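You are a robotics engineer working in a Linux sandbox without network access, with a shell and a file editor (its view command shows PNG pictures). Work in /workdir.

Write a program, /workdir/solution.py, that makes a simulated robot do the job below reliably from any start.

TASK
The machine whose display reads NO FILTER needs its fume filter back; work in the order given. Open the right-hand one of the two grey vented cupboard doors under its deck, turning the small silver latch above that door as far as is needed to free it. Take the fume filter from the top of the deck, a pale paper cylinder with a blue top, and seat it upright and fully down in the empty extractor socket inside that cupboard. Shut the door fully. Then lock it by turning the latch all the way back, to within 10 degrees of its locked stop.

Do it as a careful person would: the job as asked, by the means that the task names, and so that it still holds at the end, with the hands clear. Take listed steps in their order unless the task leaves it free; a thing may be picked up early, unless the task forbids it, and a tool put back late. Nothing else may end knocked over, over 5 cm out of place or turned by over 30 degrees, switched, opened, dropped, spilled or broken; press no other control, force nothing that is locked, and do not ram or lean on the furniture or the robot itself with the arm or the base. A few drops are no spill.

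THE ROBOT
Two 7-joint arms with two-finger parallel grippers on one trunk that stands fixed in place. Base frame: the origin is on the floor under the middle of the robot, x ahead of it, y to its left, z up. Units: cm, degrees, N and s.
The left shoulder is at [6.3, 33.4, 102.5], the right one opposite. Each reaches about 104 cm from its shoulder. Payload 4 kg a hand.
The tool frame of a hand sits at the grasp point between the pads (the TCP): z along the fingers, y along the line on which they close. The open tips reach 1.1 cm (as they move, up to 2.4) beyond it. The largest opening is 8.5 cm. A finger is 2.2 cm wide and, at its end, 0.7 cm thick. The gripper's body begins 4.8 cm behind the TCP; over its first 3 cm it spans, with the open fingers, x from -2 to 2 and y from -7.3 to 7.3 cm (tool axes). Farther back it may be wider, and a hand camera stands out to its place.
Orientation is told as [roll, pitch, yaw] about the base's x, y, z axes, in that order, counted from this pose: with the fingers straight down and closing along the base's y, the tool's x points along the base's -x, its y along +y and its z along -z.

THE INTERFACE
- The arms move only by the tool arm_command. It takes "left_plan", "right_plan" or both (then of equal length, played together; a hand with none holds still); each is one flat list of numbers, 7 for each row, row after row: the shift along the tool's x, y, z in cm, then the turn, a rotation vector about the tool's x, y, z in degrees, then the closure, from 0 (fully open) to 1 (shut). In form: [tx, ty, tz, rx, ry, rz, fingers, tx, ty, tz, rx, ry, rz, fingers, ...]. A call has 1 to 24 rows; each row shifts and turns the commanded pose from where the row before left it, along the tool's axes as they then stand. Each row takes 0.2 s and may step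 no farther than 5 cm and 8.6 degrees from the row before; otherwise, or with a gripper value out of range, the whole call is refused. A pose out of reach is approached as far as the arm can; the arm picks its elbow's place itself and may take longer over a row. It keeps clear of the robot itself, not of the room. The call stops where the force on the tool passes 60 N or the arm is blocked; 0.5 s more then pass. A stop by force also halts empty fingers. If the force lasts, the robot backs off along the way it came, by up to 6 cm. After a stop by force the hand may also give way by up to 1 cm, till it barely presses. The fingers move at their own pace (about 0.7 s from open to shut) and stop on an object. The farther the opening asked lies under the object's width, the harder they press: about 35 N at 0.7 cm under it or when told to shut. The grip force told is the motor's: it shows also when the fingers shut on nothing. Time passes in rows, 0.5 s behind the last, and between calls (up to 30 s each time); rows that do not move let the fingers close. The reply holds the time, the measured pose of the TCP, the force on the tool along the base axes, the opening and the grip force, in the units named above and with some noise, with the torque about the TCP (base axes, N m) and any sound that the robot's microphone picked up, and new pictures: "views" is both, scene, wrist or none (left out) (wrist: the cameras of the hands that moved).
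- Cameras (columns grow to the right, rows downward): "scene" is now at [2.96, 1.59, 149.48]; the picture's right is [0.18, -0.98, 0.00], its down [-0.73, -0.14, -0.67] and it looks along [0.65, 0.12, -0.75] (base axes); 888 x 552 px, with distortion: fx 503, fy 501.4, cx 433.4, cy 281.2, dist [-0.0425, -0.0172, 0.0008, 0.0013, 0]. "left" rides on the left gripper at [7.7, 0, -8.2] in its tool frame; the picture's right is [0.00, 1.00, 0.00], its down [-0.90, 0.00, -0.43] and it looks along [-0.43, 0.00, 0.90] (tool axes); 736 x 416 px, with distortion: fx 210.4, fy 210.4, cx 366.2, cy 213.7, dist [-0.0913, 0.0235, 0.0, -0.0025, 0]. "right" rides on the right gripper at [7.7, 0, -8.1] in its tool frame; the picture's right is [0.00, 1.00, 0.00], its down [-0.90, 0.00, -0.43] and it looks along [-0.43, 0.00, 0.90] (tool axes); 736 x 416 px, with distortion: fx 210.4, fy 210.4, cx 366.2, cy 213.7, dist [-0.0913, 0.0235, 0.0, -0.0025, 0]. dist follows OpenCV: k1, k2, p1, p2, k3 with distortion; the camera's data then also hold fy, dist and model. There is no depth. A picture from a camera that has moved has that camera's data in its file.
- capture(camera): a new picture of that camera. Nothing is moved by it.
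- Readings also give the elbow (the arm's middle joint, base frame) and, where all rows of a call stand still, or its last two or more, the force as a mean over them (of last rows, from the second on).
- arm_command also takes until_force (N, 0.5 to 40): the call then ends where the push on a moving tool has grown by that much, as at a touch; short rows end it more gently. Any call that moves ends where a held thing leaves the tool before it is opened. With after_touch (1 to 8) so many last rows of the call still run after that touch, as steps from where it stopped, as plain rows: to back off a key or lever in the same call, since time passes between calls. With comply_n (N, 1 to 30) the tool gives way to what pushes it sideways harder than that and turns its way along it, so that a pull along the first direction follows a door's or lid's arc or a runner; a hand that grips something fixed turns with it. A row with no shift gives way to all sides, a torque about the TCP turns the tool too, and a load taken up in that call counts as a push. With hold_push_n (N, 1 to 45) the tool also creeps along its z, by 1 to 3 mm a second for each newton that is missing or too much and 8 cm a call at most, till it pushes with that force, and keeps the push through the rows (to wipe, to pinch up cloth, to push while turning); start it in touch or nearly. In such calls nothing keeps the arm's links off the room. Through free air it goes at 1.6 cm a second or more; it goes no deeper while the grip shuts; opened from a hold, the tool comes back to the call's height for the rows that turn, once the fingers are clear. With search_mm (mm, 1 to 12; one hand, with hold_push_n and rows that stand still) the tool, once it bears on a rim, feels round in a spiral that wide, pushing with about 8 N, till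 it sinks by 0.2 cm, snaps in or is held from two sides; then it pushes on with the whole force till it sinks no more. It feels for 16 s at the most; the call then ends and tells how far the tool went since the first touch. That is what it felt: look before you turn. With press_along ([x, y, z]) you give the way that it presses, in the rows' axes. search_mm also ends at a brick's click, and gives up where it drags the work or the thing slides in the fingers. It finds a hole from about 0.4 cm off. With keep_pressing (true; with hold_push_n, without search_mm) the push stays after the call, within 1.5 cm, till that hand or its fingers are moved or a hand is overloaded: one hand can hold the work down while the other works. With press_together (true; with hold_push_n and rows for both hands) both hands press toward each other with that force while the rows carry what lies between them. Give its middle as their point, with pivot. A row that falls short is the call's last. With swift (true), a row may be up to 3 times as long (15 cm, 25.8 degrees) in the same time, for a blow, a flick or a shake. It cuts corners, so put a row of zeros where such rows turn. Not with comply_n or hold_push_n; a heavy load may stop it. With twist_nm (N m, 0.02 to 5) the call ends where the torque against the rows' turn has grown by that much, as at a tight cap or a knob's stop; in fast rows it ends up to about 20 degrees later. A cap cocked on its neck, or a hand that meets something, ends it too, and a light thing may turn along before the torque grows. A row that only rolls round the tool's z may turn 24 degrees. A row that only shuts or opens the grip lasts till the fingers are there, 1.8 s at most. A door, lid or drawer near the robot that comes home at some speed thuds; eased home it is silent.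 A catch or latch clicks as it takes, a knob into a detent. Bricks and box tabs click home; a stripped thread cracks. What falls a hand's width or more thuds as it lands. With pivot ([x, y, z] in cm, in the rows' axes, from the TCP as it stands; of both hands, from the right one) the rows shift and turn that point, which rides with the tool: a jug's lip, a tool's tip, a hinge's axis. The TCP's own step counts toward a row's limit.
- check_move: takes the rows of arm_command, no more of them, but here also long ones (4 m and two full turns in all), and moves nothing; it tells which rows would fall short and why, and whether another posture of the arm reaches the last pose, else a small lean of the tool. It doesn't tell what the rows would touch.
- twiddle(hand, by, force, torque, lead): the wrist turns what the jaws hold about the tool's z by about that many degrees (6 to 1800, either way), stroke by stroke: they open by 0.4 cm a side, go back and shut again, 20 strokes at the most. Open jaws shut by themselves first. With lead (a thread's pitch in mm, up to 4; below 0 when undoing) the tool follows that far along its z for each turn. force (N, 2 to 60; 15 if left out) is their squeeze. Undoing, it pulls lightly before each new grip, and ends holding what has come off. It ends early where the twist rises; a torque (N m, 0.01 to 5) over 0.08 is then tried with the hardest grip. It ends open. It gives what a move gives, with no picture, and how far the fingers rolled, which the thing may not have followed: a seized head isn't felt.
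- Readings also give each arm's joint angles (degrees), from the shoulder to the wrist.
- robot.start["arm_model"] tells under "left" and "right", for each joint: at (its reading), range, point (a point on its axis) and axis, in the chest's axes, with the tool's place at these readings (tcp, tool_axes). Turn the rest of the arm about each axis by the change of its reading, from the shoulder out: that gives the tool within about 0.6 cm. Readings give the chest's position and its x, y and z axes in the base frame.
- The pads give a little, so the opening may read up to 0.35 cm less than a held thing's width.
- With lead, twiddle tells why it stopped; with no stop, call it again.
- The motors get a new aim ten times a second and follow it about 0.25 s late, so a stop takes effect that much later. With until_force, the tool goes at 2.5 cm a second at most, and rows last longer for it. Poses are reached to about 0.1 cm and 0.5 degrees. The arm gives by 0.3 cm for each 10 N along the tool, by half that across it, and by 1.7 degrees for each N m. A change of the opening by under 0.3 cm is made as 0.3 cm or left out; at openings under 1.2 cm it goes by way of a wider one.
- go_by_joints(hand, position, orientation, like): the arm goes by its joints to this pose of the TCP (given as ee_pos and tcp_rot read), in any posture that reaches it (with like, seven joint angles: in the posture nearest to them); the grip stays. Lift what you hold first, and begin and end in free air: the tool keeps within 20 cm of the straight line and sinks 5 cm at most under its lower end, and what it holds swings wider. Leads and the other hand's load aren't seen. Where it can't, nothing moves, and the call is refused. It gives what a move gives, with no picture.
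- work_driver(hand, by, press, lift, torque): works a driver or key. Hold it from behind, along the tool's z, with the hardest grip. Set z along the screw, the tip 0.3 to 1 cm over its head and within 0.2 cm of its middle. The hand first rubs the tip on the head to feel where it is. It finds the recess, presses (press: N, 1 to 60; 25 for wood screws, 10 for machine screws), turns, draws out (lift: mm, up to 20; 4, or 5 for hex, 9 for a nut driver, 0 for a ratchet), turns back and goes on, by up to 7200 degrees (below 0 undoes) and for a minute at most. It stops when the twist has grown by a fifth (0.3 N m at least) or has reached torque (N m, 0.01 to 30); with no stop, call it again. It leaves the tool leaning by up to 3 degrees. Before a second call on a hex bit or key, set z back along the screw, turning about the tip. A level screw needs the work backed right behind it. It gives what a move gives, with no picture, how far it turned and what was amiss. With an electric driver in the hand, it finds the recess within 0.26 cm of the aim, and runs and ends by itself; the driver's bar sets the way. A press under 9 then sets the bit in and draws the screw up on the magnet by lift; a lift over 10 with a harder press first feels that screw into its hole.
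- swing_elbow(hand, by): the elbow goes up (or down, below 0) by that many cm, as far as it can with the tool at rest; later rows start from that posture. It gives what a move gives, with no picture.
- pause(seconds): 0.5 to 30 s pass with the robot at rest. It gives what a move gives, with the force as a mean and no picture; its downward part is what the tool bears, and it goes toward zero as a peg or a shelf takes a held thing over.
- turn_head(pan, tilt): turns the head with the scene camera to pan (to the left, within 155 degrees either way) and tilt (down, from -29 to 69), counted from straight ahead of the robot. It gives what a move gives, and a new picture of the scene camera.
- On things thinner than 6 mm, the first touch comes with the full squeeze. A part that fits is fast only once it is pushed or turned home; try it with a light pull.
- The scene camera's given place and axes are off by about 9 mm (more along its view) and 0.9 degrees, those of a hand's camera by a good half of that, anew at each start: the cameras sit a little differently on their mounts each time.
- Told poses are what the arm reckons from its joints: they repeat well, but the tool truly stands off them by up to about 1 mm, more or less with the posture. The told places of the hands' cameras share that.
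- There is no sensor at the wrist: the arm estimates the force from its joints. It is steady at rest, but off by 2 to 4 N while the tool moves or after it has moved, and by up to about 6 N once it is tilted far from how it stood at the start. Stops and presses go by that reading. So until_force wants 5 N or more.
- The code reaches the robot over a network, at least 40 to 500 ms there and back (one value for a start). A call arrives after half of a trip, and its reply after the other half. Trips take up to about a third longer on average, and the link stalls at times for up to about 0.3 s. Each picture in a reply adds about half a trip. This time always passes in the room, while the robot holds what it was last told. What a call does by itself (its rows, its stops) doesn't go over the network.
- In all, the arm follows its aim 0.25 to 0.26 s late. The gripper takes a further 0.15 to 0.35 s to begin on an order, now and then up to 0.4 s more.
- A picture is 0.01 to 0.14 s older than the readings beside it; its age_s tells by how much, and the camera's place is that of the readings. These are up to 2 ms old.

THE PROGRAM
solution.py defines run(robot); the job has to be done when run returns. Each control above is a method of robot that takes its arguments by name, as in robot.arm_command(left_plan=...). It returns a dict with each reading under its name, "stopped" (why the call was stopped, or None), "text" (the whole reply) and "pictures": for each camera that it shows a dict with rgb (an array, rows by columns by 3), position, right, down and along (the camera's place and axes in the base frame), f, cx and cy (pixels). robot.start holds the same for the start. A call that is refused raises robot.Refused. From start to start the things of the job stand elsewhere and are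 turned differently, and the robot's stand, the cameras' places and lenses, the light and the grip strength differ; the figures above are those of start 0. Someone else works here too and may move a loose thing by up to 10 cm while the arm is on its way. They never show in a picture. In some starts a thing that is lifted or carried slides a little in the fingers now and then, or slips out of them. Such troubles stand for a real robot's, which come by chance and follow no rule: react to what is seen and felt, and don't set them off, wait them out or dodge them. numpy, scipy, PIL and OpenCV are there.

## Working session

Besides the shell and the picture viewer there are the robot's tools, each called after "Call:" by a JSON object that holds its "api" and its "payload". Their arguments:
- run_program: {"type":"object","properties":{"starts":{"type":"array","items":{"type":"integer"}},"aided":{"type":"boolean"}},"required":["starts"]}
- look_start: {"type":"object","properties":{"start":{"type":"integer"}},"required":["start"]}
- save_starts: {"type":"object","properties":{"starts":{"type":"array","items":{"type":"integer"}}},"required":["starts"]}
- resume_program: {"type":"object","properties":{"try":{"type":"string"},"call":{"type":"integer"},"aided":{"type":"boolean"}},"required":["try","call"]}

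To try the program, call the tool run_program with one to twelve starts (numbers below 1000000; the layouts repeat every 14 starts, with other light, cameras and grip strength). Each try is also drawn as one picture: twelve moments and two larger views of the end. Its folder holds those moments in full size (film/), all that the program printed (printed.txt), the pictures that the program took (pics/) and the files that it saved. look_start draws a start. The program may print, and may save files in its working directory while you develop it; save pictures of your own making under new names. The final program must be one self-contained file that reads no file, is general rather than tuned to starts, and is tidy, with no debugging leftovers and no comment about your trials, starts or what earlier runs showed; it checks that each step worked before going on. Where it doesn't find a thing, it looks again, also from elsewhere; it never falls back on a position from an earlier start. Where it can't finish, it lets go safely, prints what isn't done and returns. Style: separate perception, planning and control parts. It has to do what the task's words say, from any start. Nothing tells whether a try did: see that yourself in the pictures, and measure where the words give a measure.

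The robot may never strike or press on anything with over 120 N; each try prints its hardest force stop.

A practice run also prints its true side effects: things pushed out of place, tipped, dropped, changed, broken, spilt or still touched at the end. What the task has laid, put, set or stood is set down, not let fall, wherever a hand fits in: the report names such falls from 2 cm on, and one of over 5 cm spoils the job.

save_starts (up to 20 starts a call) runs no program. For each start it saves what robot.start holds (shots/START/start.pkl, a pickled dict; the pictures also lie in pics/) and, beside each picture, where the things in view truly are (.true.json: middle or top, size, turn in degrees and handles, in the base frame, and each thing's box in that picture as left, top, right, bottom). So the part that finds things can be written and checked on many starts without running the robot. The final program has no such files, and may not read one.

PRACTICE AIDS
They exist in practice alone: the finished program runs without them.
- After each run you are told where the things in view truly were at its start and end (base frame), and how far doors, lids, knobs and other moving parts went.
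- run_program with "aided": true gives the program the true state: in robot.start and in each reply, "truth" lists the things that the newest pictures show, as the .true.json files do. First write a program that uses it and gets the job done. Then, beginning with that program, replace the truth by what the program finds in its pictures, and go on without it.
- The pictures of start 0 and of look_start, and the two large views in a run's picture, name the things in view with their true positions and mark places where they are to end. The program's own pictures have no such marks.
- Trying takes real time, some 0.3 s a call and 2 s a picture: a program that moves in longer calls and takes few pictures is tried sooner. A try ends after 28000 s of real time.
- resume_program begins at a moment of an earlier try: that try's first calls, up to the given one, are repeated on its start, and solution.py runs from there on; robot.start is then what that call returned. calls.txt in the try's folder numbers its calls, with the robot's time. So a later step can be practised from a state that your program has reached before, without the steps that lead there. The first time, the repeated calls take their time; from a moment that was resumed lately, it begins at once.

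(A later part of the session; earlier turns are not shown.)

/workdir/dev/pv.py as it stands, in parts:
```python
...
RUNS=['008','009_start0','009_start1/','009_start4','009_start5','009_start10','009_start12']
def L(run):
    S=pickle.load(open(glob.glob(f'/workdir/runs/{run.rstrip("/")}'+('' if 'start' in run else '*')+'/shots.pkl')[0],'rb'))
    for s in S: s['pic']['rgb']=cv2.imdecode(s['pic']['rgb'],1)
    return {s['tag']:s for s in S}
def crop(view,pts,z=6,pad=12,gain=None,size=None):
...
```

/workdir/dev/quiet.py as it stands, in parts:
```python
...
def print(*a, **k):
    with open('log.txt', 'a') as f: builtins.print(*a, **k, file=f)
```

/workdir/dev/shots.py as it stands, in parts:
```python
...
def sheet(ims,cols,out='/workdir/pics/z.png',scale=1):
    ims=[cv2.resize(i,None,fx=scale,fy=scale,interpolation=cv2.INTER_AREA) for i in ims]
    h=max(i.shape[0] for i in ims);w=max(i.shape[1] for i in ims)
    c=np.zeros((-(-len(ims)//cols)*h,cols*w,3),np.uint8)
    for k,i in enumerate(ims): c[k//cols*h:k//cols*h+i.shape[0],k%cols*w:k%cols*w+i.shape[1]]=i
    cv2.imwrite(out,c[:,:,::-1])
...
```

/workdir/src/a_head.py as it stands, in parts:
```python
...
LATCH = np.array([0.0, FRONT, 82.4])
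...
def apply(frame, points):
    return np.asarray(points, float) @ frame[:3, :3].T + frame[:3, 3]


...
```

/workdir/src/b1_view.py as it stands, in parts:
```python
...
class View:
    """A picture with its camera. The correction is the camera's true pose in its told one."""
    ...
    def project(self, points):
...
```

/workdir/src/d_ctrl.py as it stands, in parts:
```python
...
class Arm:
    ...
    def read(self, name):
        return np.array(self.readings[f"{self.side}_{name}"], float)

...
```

```bash
cd /workdir; cat dev/aided.py dev/quiet.py dev/pv.py dev/shots.py
```

```text
import json
GRIP_PITCH, GRIP_HEIGHT = 15.0, 6.5
class Job:
    def __init__(self, robot):
        self.robot = robot; self.readings = dict(robot.start)
        self.left, self.right = Arm(robot, 'left', self.readings), Arm(robot, 'right', self.readings)
        self.truth = {}; self.learn(robot.start)
        R = turn(Z, -45.); p = np.array(self.truth['first filter cupboard latch']['pivot']); p[2] = 0
        self.room = Room(pose(p, R)); self.shots = []
    def learn(self, r):
        for t in r.get('truth', []): self.truth[t['name']] = t
    def shot(self, cam, tag):
        r = self.robot.capture(camera=cam); self.learn(r); self.keep(r, cam, tag)
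    def keep(self, r, cam, tag):
        import pickle
        p = dict(r['pictures'][cam]); p['rgb'] = cv2.imencode('.png', p['rgb'])[1]
        self.shots.append(dict(tag=tag, pic=p, tool=self.right.tool, opening=self.right.opening, truth=json.loads(json.dumps(self.truth)), M=self.room.machine))
        pickle.dump(self.shots, open('shots.pkl', 'wb'))
    def clearance(self, arm):
        other = self.left if arm is self.right else self.right
        others = np.column_stack(other.chain.balls(other.joints, FULL_OPENING))
        return lambda q: self.room.clearance(*arm.chain.balls(q, arm.opening, arm.load), others)
    def travel(self, arm, goal, then=()):
        c = self.clearance(arm)
        cost, q = choose_posture(arm.chain, c, goal, then)
        path, gap = plan_route(arm.chain, c, arm.joints, q)
        print('travel', len(path), 'gap', round(gap, 1), 'cost', round(cost, 1))
        arm.go_through(path)
    def at(self): return (inv(self.room.machine) @ self.right.tool)[:3, 3]
    def roll(self): return rotvec(aim(0, 0).T @ (inv(self.room.machine) @ self.right.tool)[:3, :3])[2]
    def latch(self, a, b, tag):
        R, M = self.right, self.room.machine
        R.set_opening(8.5)
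        self.travel(R, M @ pose((0, -12, 83), aim(0, 10)), [M @ pose((0, -3, 82.4), aim(0, 0, 90))])
        self.shot('right', tag + 'far')
        R.move([M @ pose((0, -6, 82.4), aim(0, 0))], rest=2); self.shot('right', tag + 'near')
        R.closure = 0.7
        R.move([M @ pose((0, -4.2, 82.4), aim(0, 0, a))], rest=1)
        R.touch([M @ pose((0, -1.5, 82.4), aim(0, 0, a))], 6); print('touch', self.at())
        R.move([M @ pose((0, self.at()[1] - 0.65, 82.4), aim(0, 0, a))], rest=1)
        R.set_opening(0)
        R.follow([R.tool @ pose(axes=turn(Z, b - self.roll()))], swing=3.0, twist_nm=0.5); print('roll', self.roll())
        R.set_opening(2.5)
        R.move([backed_off(R.tool, 3)]); R.closure = 0
        R.move([M @ pose((0, -6, 82.4), aim(0, 0))], rest=2); self.shot('right', tag + 'after')
    def run(self):
        R, L, M = self.right, self.left, self.room.machine
        L.go_through([np.array([-60, 0, 0, 70, 0, 100, 145.])])
        r = self.robot.turn_head(pan=15, tilt=47); self.learn(r); self.keep(r, 'scene', 'machine')
        F = np.array(self.truth['fume filter']['centre']); self.room.loose = np.array([[*(F + dz * Z), 4] for dz in (-4, 0, 4)])
        self.latch(25, 88, 'unlock_')
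        def handle(a): return M @ backed_off(pose(apply(door_frame(a), HANDLE), aim(25 + 0.1 * a, 30 + 0.3 * a)), 0.8)
        R.move([backed_off(R.tool, 4)]); R.set_opening(4.5)
        self.travel(R, backed_off(handle(0), 8), [handle(a) for a in (0, 20, 36)])
        self.shot('right', 'handle')
        R.move([handle(0)], step=1.0, until_force=10)
        R.set_opening(0)
        off = R.tool @ inv(handle(0))
        R.move([off @ handle(a) for a in (1, 2, 4, 6)] + [off @ handle(a) for a in np.arange(8, 37, 2.)], comply_n=12); print('pulled', self.at())
        R.set_opening(4.5); R.move([backed_off(R.tool, 5)]); self.room.door_angle = 36
        def top(a, z): return M @ door_frame(a) @ pose((29, 1.1, DOOR_TOP + z), aim(-90, 85))
        R.set_opening(6)
        self.travel(R, top(36, 7), [top(a, -0.6) for a in (36, 60, 90)])
        self.shot('right', 'top36')
        R.move([top(36, -0.6)], step=1.0, until_force=10); R.set_opening(2.8)
        R.move([top(a, -0.6) for a in np.arange(39, 91, 3.)]); R.set_opening(6)
        R.move([top(89, 7)]); self.room.door_angle = 89
        self.shot('right', 'top90'); self.shot('scene', 'open')
        R.set_opening(8.5)
        S = np.array([-1.5, 13.2, 51.5])
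        yaw = 10
        look = M @ pose((-3.2, 3.5, 60), aim(yaw, GRIP_PITCH)); mouth = M @ pose((-6, -12, 61), aim(yaw, GRIP_PITCH))
        self.travel(R, mouth, [look])
        self.shot('right', 'socket_far')
        R.move([look], until_force=10, rest=2); self.shot('right', 'socket_near')
        S = apply(inv(M), self.truth['first extractor socket']['top']) if 'top' in self.truth.get('first extractor socket', {}) else S
        print('socket', self.truth.get('first extractor socket'), S)
        R.move([mouth])
        for k in range(3):
            F = apply(inv(M), self.truth['fume filter']['centre']); F[2] = 86 + GRIP_HEIGHT
            best = None
            for y in np.arange(-40, 51, 10.):
                g = M @ backed_off(pose(F, aim(y, GRIP_PITCH)), 0.3)
                pre = pose(-13 * unit(g[:3, 2] * [1, 1, 0]) + 2 * Z) @ g
                ch = choose_posture(R.chain, self.clearance(R), pre, [g])
                if ch is None: continue
                sh = apply(inv(M), R.chain.shoulder); c = ch[0] + 0.1 * abs(y - np.degrees(np.arctan2(*(F - sh)[:2])))
                if best is None or c < best[0]: best = (c, y, g, pre)
            _, y, g, pre = best; print('filter', F, 'yaw', y)
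            self.travel(R, pre, [g]); self.shot('right', 'filter_far'); self.shot('scene', 'filter_scene')
            F2 = apply(inv(M), self.truth['fume filter']['centre'])
            if norm(F2[:2] - F[:2]) < 0.5: break
            print('MOVED', F, F2); self.room.loose = np.array([[*(apply(M, F2) + dz * Z), 4] for dz in (-4, 0, 4)])
        R.move([pose(-6.5 * unit(g[:3, 2] * [1, 1, 0])) @ g], rest=2); self.shot('right', 'filter_near'); print('filter now', apply(inv(M), self.truth['fume filter']['centre']))
        R.move([g], step=1.0, rest=2); self.shot('right', 'filter_at')
        R.set_opening(0); self.shot('right', 'grasped')
        def rel():
            t = self.truth['fume filter']; print('   in hand', apply(inv(R.tool), t['centre']), t['tilt'])
            if R.opening<5: raise Trouble('lost')
        rel()
        R.move([raised(R.tool, 3)], step=1.0); self.shot('right', 'lifted'); rel()
        A = aim(yaw, GRIP_PITCH)
        above = M @ backed_off(pose(S + (GRIP_HEIGHT + 4) * Z, A), 0.3)
        mouth = pose(-25 * unit(above[:3, 2] * [1, 1, 0])) @ above
        high = mouth.copy(); high[2, 3] = R.tool[2, 3]
        here = self.at()
        R.move([M @ pose((0.5 * (here[0] - 6), min(here[1], -3) , here[2]), aim(0.5 * (y + yaw), GRIP_PITCH)), high]); self.shot('right', 'carried'); rel()
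        R.move([mouth], rest=2); self.shot('right', 'mouth'); rel(); self.shot('scene', 'mouth_scene')
        R.move([above], step=1.5, until_force=10, rest=2); self.shot('right', 'above'); rel()
        R.touch([raised(above, -5.5)], 8); print('seated', self.at()); self.shot('right', 'seated'); rel()
        R.set_opening(8.5)
        R.move([pose(-9 * unit(above[:3, 2] * [1, 1, 0]) + 2 * Z) @ R.tool], step=1.0, rest=2); self.shot('right', 'released'); print(self.truth['fume filter'])
        R.move([mouth]); self.room.loose = np.zeros((0, 4)); self.shot('scene', 'display')
        R.set_opening(6)
        self.travel(R, top(89, 7), [top(a, -0.6) for a in (89, 60, 25)]); self.shot('right', 'top90b')
        R.move([top(89, -0.6)], step=1.0, until_force=10); R.set_opening(2.8)
        R.move([top(a, -0.6) for a in np.arange(86, 28, -3.)]); R.set_opening(6)
        R.move([top(30, 7)]); self.room.door_angle = 30; self.shot('right', 'top30')
        R.set_opening(0)
        def push(a): return M @ backed_off(pose(apply(door_frame(a), (27, 0.3, 66)), aim(10 + 0.3 * a, 20 + 0.6 * a)), TIP_REACH)
        self.travel(R, push(40), [push(20), push(0)])
        R.move([push(a) for a in np.arange(38, 5, -2.)], step=1.0, until_force=12)
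        R.touch([push(a) for a in (4, 2, 0, -3)], 10); print('pushed', apply(inv(M) @ R.tool, 2.4 * Z)); self.room.door_angle = 0
        R.move([backed_off(R.tool, 6)])
        self.latch(88, -8, 'lock_')
        R.move([backed_off(R.tool, 8)])
def run(robot):
    j=Job(robot)
    try: j.run()
    except Exception as e:
        import traceback; print(traceback.format_exc()); builtins.print('FAILED',e)
        robot.pause(seconds=2); j.shot('right','fail'); j.shot('scene','fail_scene'); print(j.truth['fume filter'])



import builtins
def print(*a, **k):
    with open('log.txt', 'a') as f: builtins.print(*a, **k, file=f)
import sys,glob; sys.path.insert(0,'/workdir/dev')
from shots import *
exec(''.join(open(f).read() for f in ['/workdir/src/a_head.py']+sorted(glob.glob('/workdir/src/b*.py'))))
np.set_printoptions(precision=2,suppress=True,linewidth=200)
RUNS=['008','009_start0','009_start1/','009_start4','009_start5','009_start10','009_start12']
def L(run):
    S=pickle.load(open(glob.glob(f'/workdir/runs/{run.rstrip("/")}'+('' if 'start' in run else '*')+'/shots.pkl')[0],'rb'))
    for s in S: s['pic']['rgb']=cv2.imdecode(s['pic']['rgb'],1)
    return {s['tag']:s for s in S}
def crop(view,pts,z=6,pad=12,gain=None,size=None):
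    uv=view.project(pts); lo=np.maximum(uv.min(0)-pad,0).astype(int); hi=(uv.max(0)+pad).astype(int)
    if size is not None: lo=np.maximum(uv.mean(0)-np.array(size)/2,0).astype(int); hi=lo+size
    im=view.rgb[lo[1]:hi[1],lo[0]:hi[0]]
    im=np.clip(im*(gain or 120/im.mean()),0,255).astype(np.uint8)
    im=cv2.resize(im,None,fx=z,fy=z,interpolation=cv2.INTER_CUBIC)
    for a in uv: cv2.circle(im,tuple(((a-lo+.5)*z).astype(int)),1,(255,0,0),-1)
    return im
import pickle,cv2,numpy as np,glob,sys
def load(run):
    S=pickle.load(open(glob.glob(f'/workdir/runs/{run}*/shots.pkl')[0],'rb'))
    for s in S: s['pic']['rgb']=cv2.imdecode(s['pic']['rgb'],1)
    return S
def sheet(ims,cols,out='/workdir/pics/z.png',scale=1):
    ims=[cv2.resize(i,None,fx=scale,fy=scale,interpolation=cv2.INTER_AREA) for i in ims]
    h=max(i.shape[0] for i in ims);w=max(i.shape[1] for i in ims)
    c=np.zeros((-(-len(ims)//cols)*h,cols*w,3),np.uint8)
    for k,i in enumerate(ims): c[k//cols*h:k//cols*h+i.shape[0],k%cols*w:k%cols*w+i.shape[1]]=i
    cv2.imwrite(out,c[:,:,::-1])
def label(im,t):
    im=im.copy();cv2.putText(im,t,(4,20),0,0.7,(255,255,0),2);return im
if __name__=='__main__':
    S=load(sys.argv[1]);sheet([label(s['pic']['rgb'],s['tag']) for s in S if s['tag'] in sys.argv[4:]],int(sys.argv[2]),scale=float(sys.argv[3]))
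```

```bash
cd /workdir; python3 dev/shots.py 009_start4 3 0.85 machine unlock_far unlock_near unlock_after handle top36 top90 open socket_far socket_near filter_far filter_scene; cp pics/z.png pics/z1.png;  python3 dev/shots.py 009_start4 3 0.85 filter_near filter_at grasped lifted carried mouth above seated released display top90b top30; cp pics/z.png pics/z2.png
```

```text
(no output)
```

View /workdir/pics/z1.png

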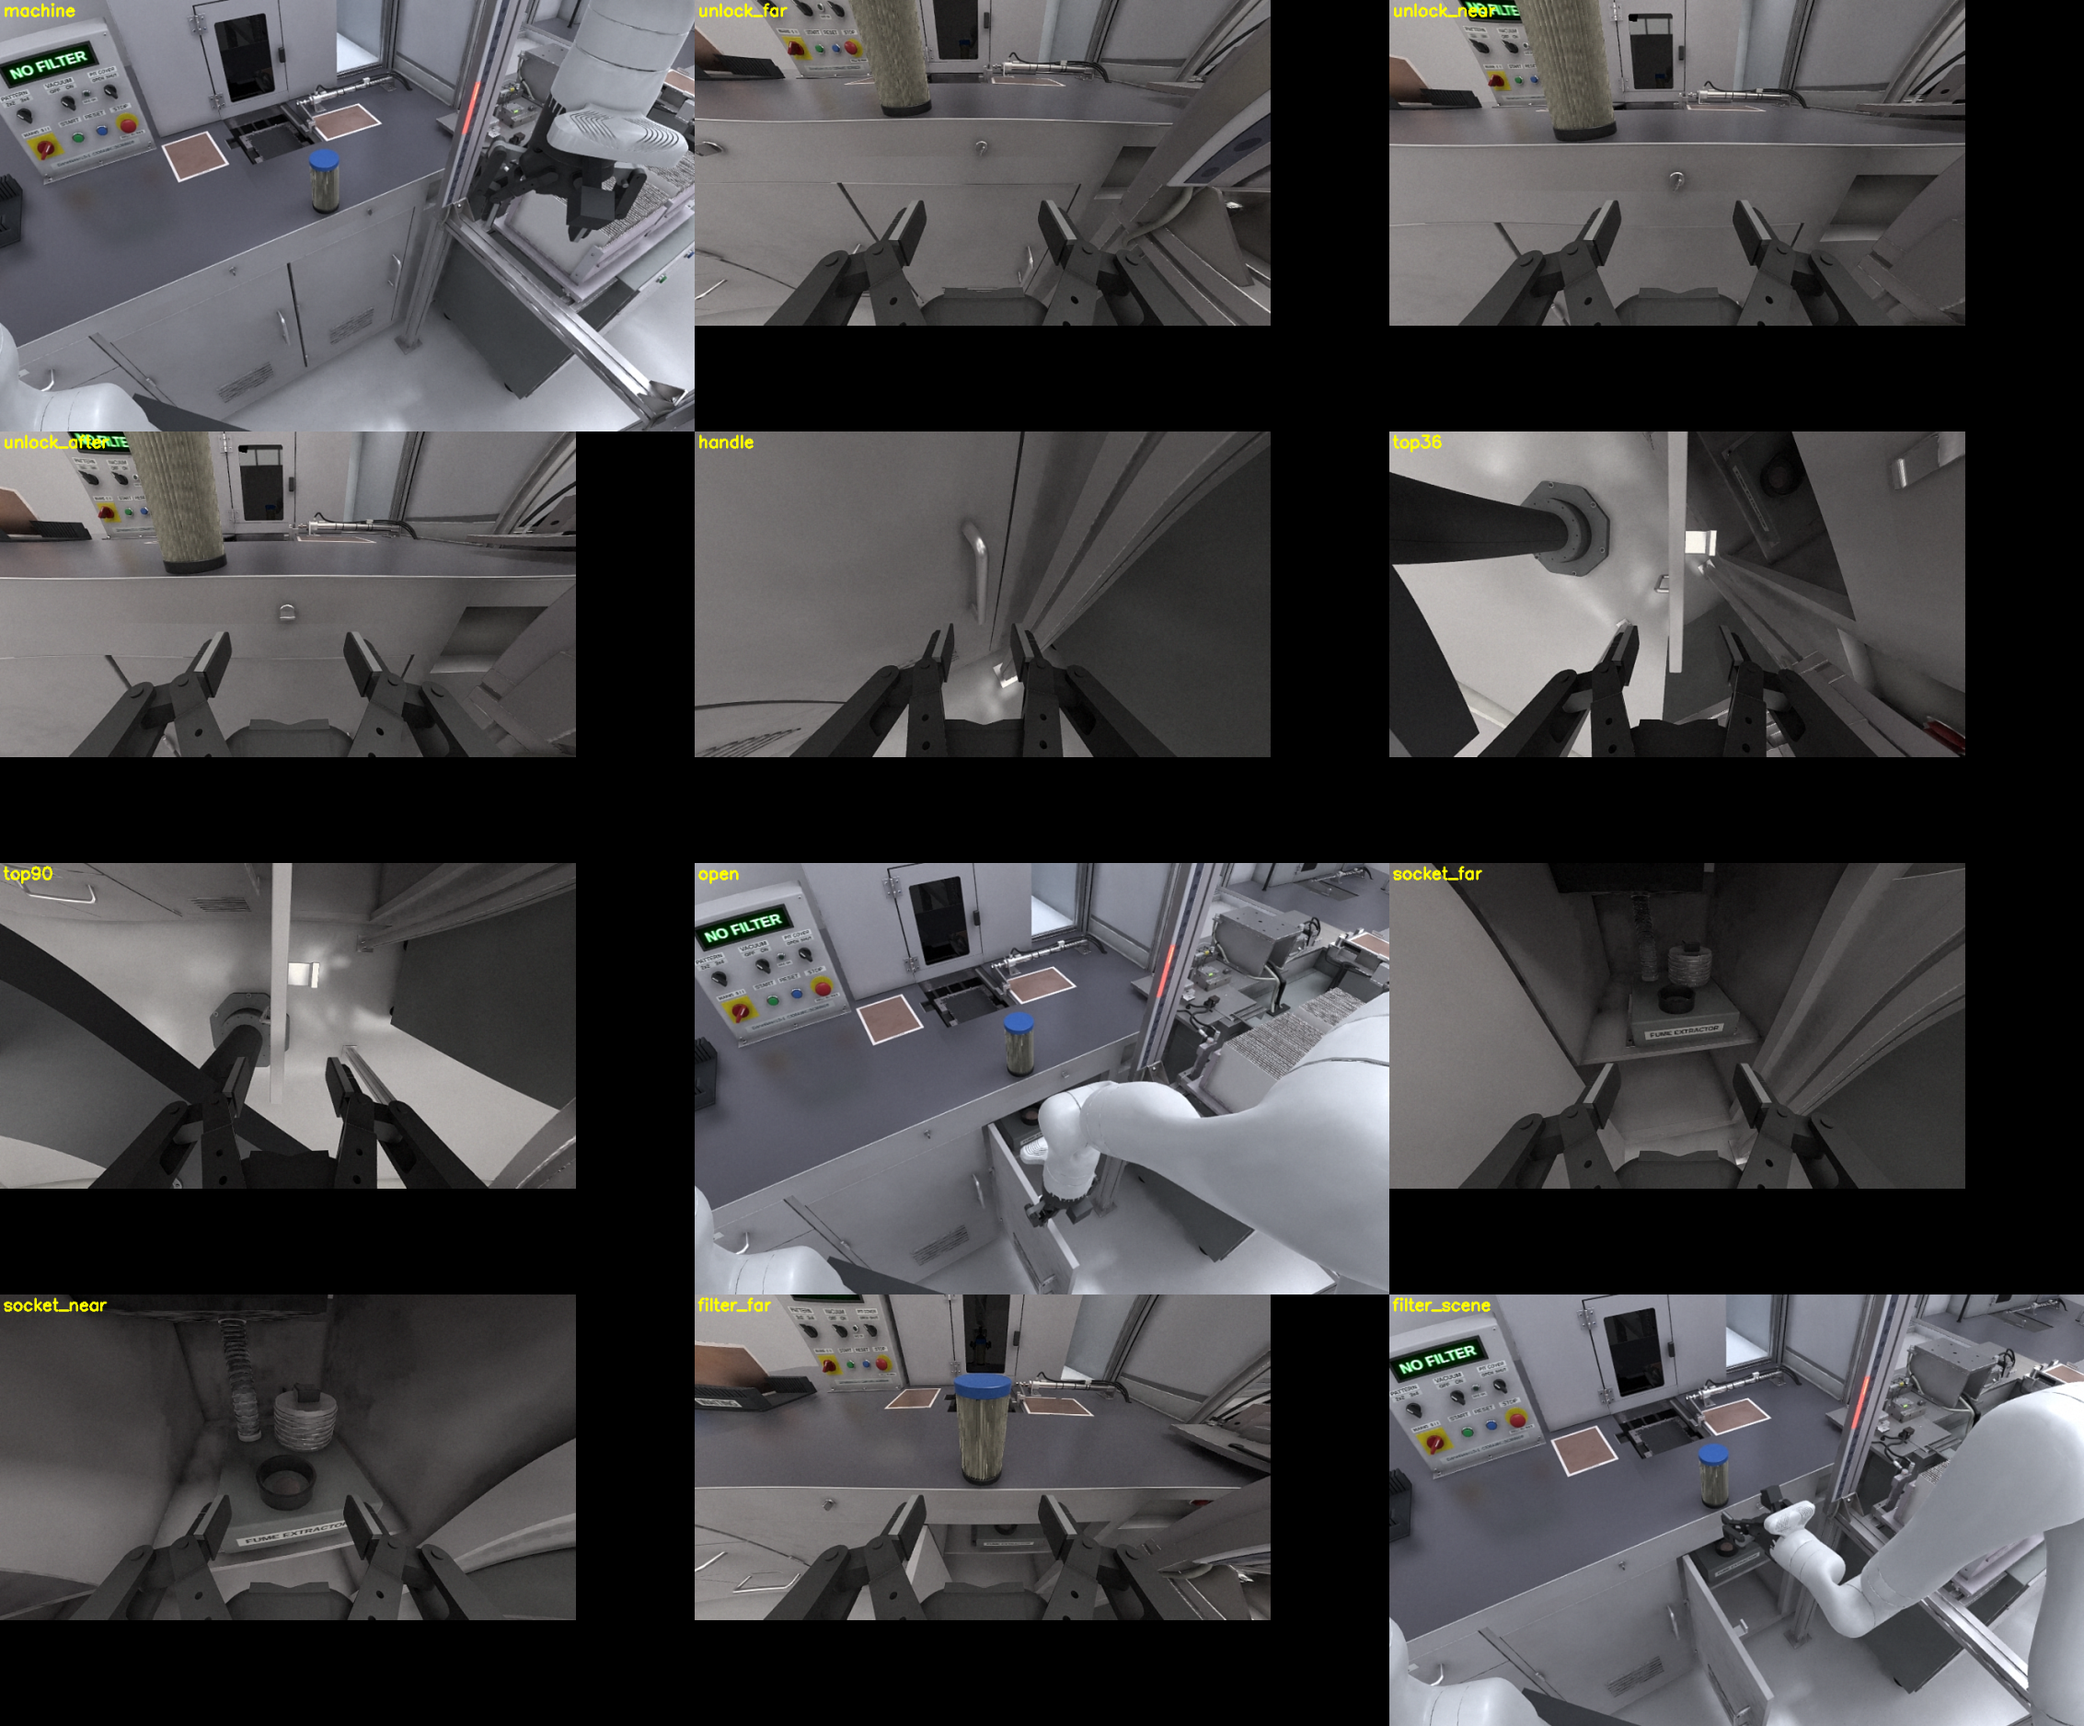

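View /workdir/pics/z2.png

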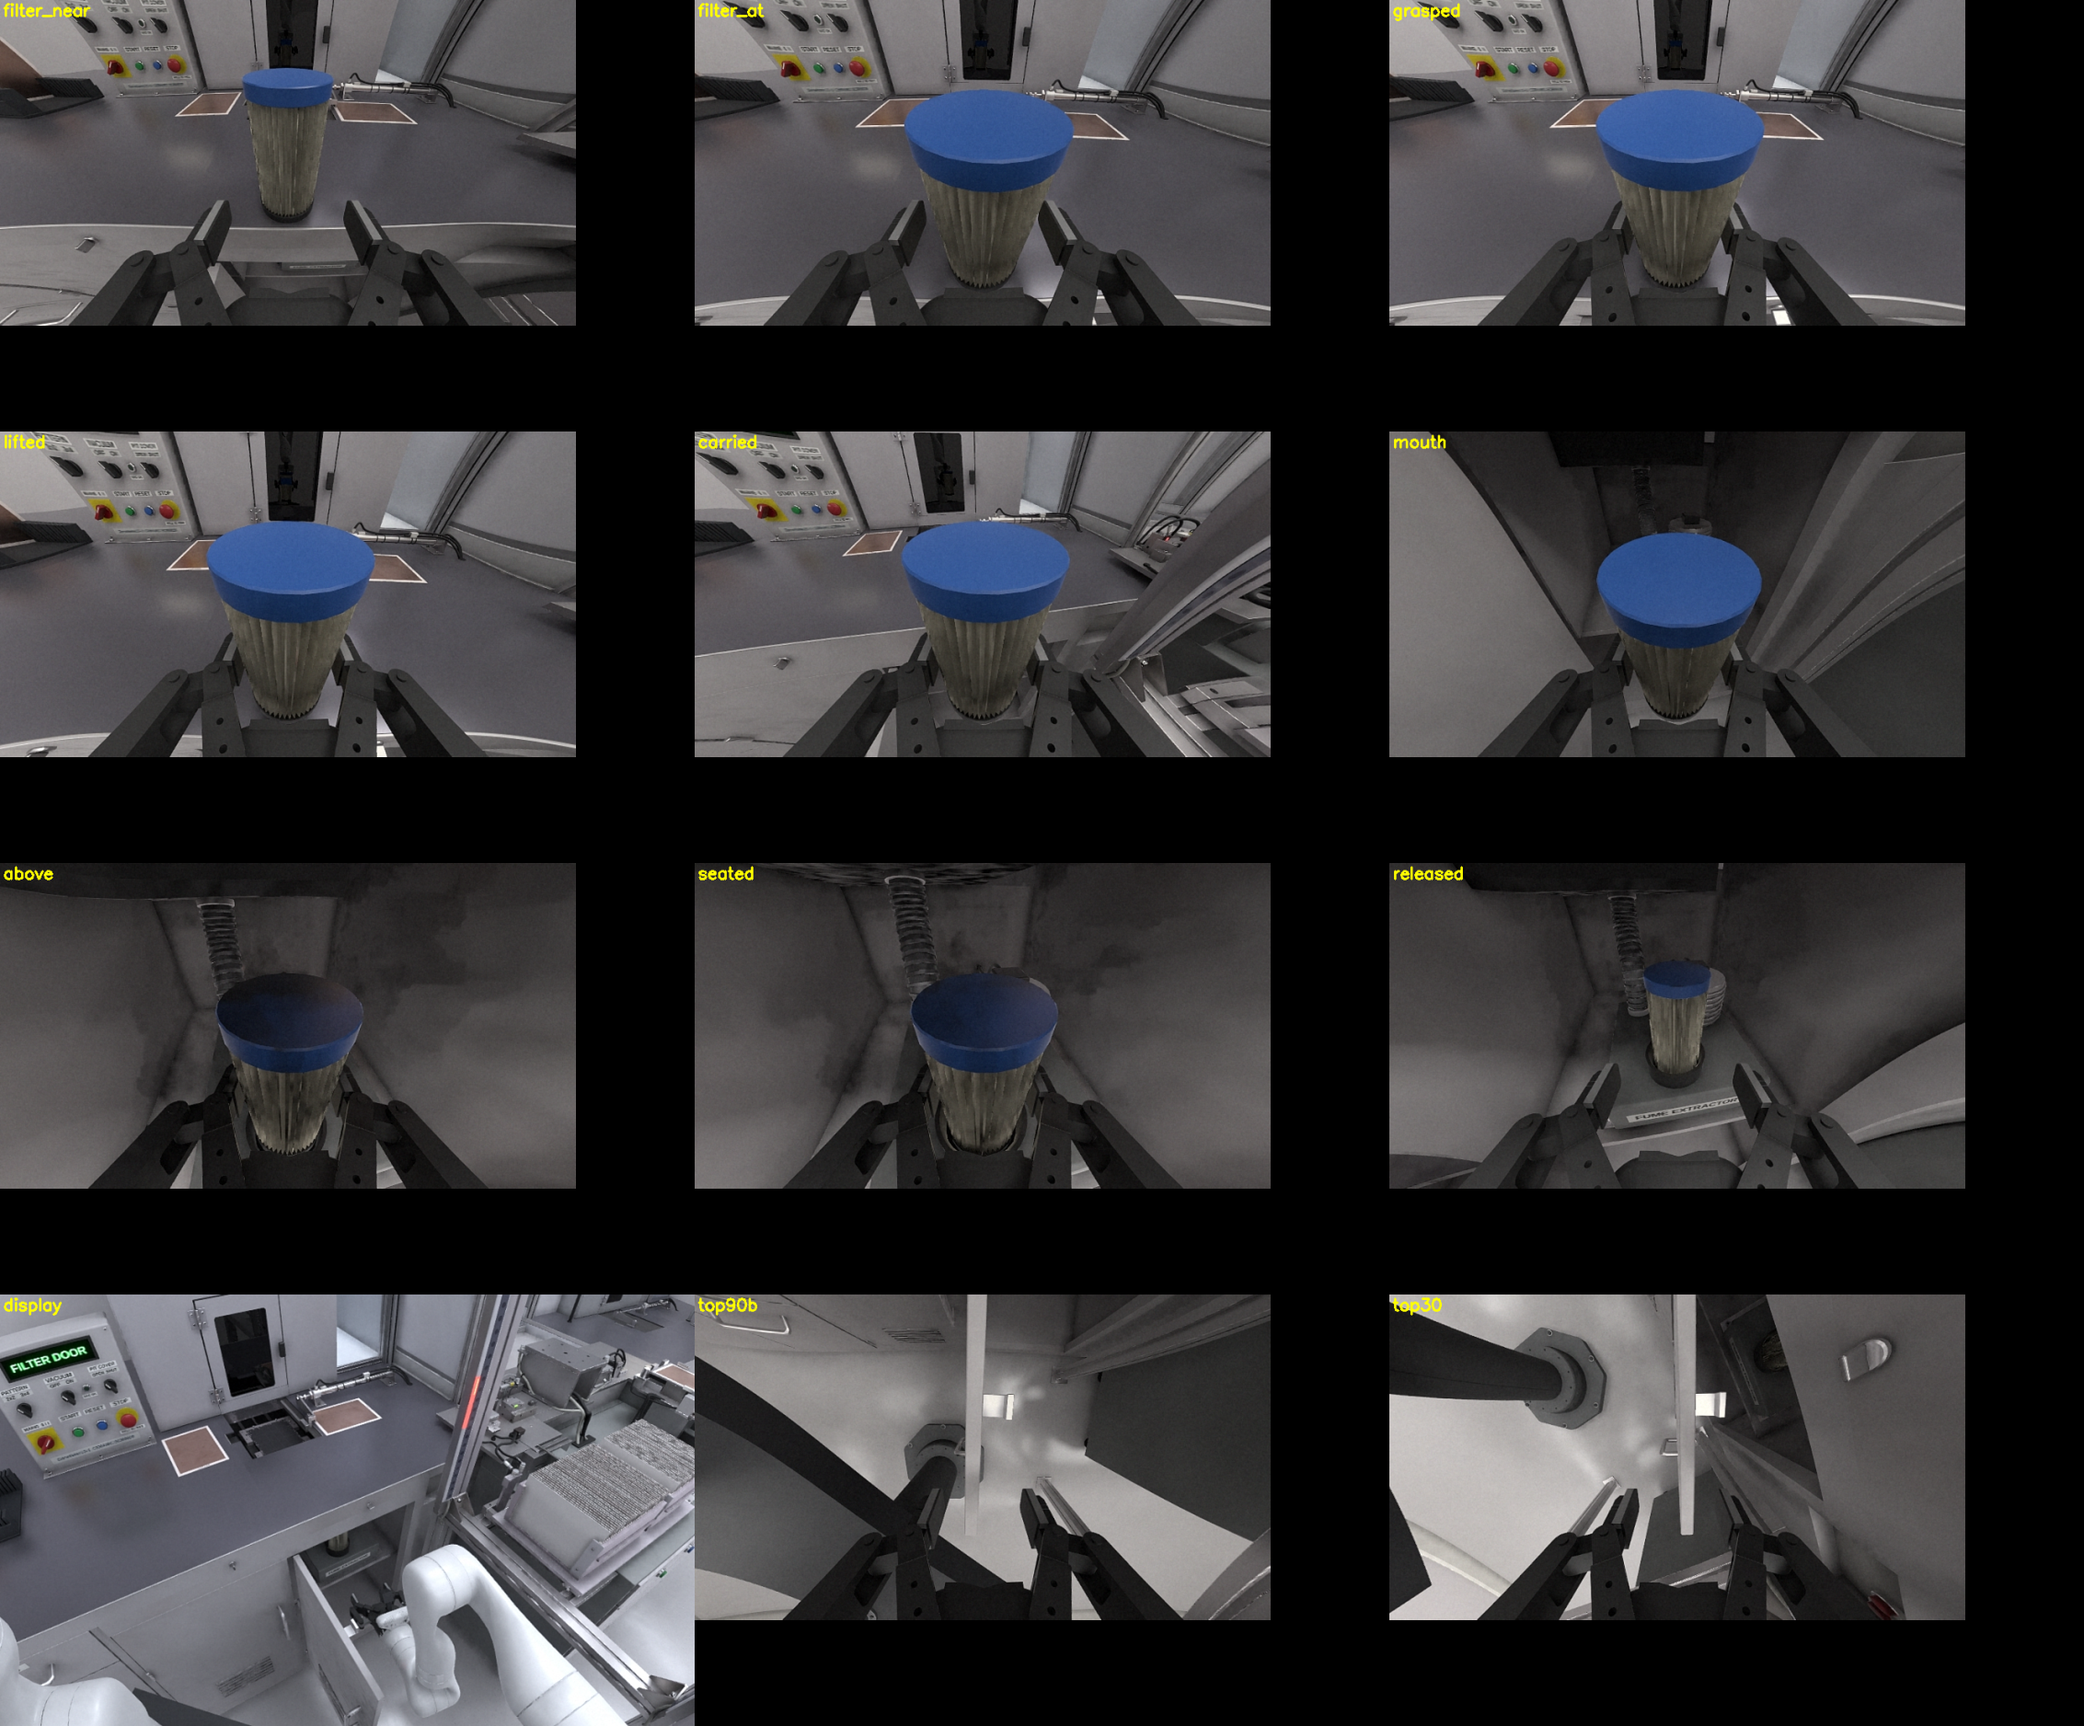

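```bash
cd /workdir; cat > /tmp/t.py <<'E'
exec(open('/workdir/dev/pv.py').read())
ims=[]
for tag in ['unlock_far','unlock_near','unlock_after','lock_after']:
  for r in RUNS:
    S=L(r)
    if tag not in S: ims.append(np.zeros((10,10,3),np.uint8)); continue
    s=S[tag]; v=View(s['pic'])
    ims.append(crop(v,apply(s['M'],[LATCH]),z=6,size=(48,48)))
sheet(ims,7)
E
python3 /tmp/t.py
```

```text
(no output)
```

View /workdir/pics/z.png

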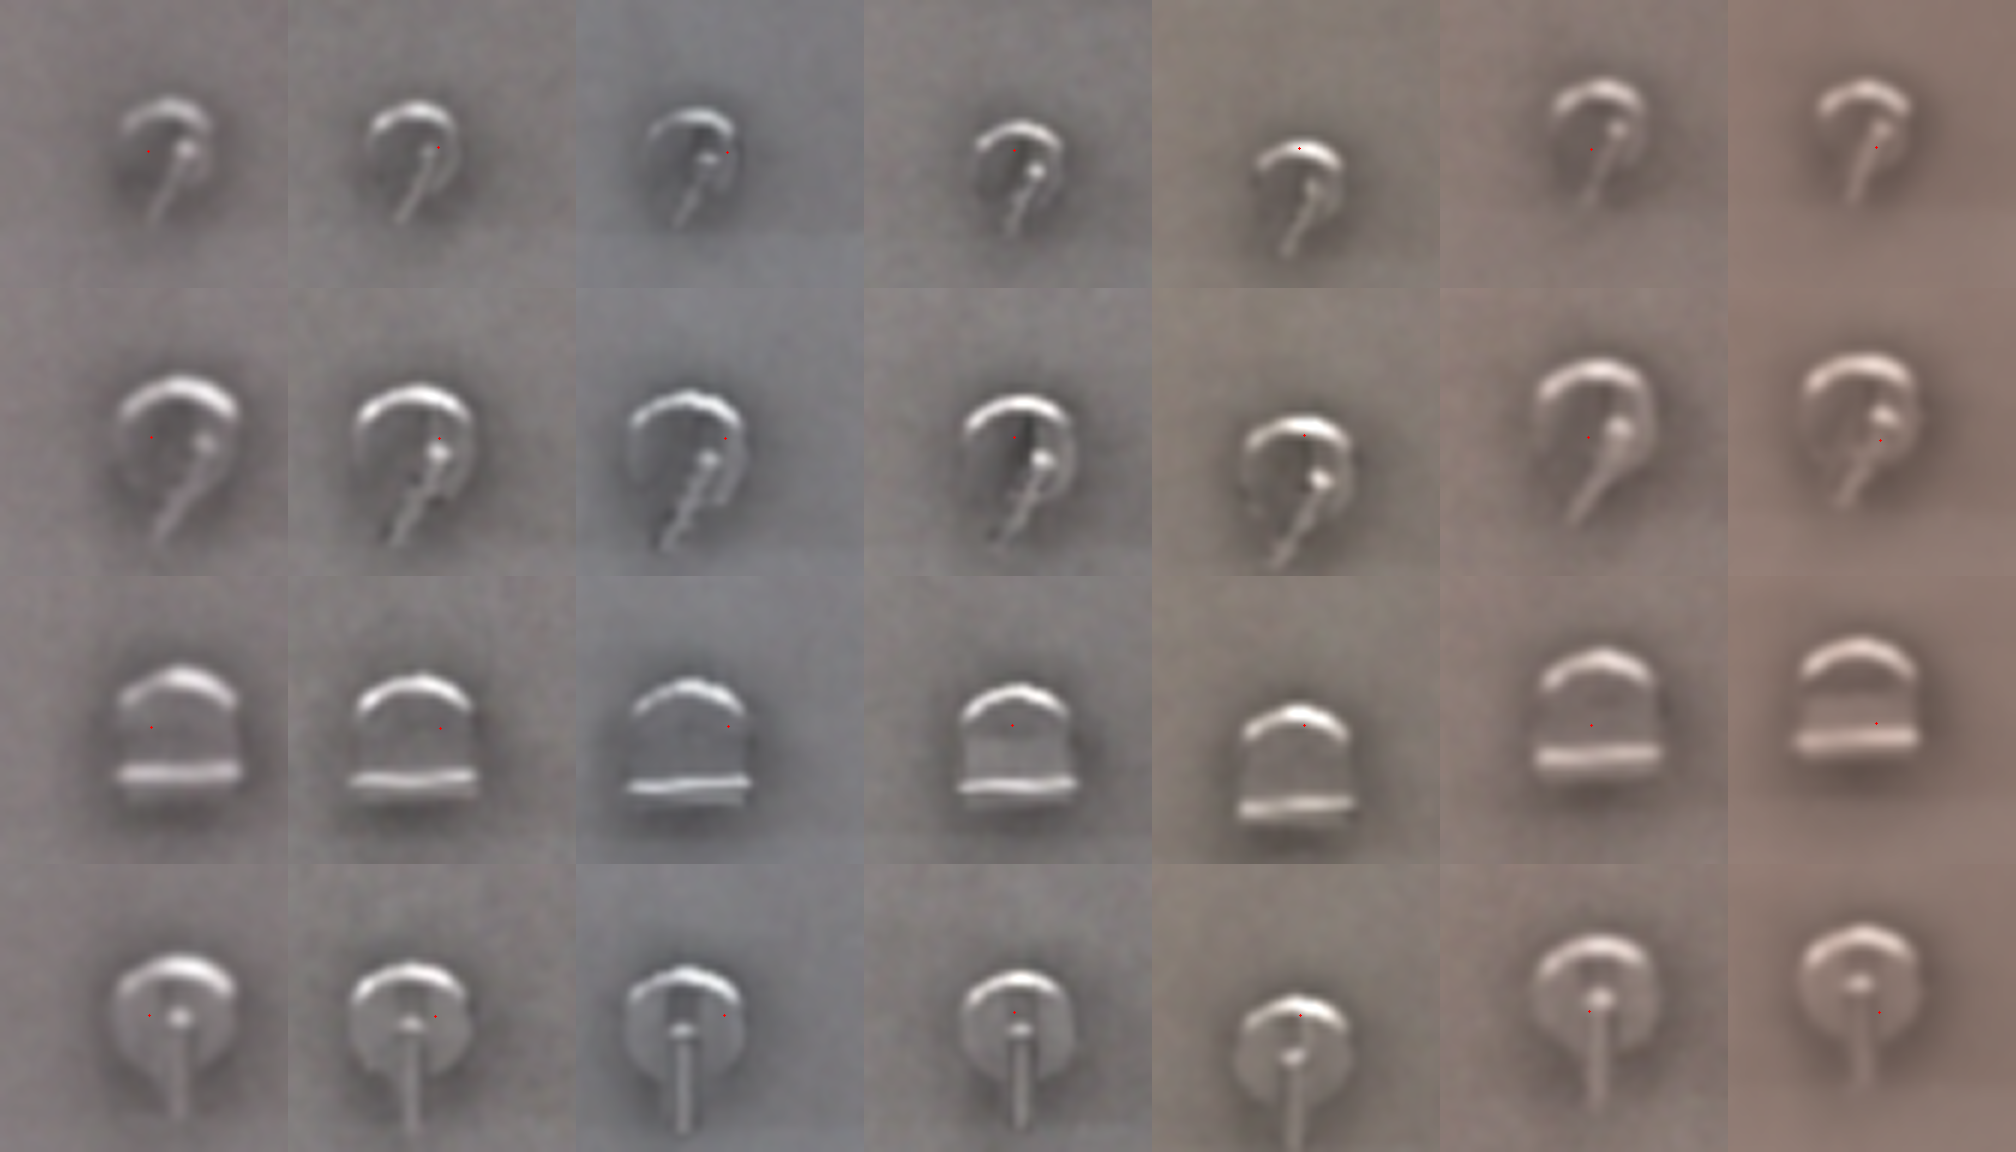

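```bash
cd /workdir; cat > /tmp/t.py <<'E'
exec(open('/workdir/dev/pv.py').read())
ims=[]
for r in ['009_start0','009_start12']:
    s=L(r)['unlock_near']; v=View(s['pic']); print(s['opening'])
    im=np.clip(255*(s['pic']['rgb'][240:416,130:600]/255.)**0.6*1.2,0,255).astype(np.uint8)
    z=4; im=cv2.resize(im,None,fx=z,fy=z,interpolation=cv2.INTER_CUBIC)
    for sd in (1,-1):
        for p in [(1.1,4.25,1.1),(-1.1,4.25,1.1),(-1.1,4.25,-2.65),(1.1,4.25,-2.65),(1.1,4.95,1.1),(1.1,4.95,-2.65)]:
            a=v.project(apply(s['tool'],np.array(p)*[1,sd,1]))
            cv2.circle(im,tuple(((a-[130,240]+.5)*z).astype(int)),2,(255,0,0),-1)
    for x in range(150,600,50): cv2.putText(im,str(x),((x-130)*z,12),0,0.5,(255,255,0),1)
    for y in range(250,416,25): cv2.putText(im,str(y),(0,(y-240)*z),0,0.5,(255,255,0),1)
    ims.append(im)
sheet(ims,1)
E
python3 /tmp/t.py
```

```text
8.51
8.5
```

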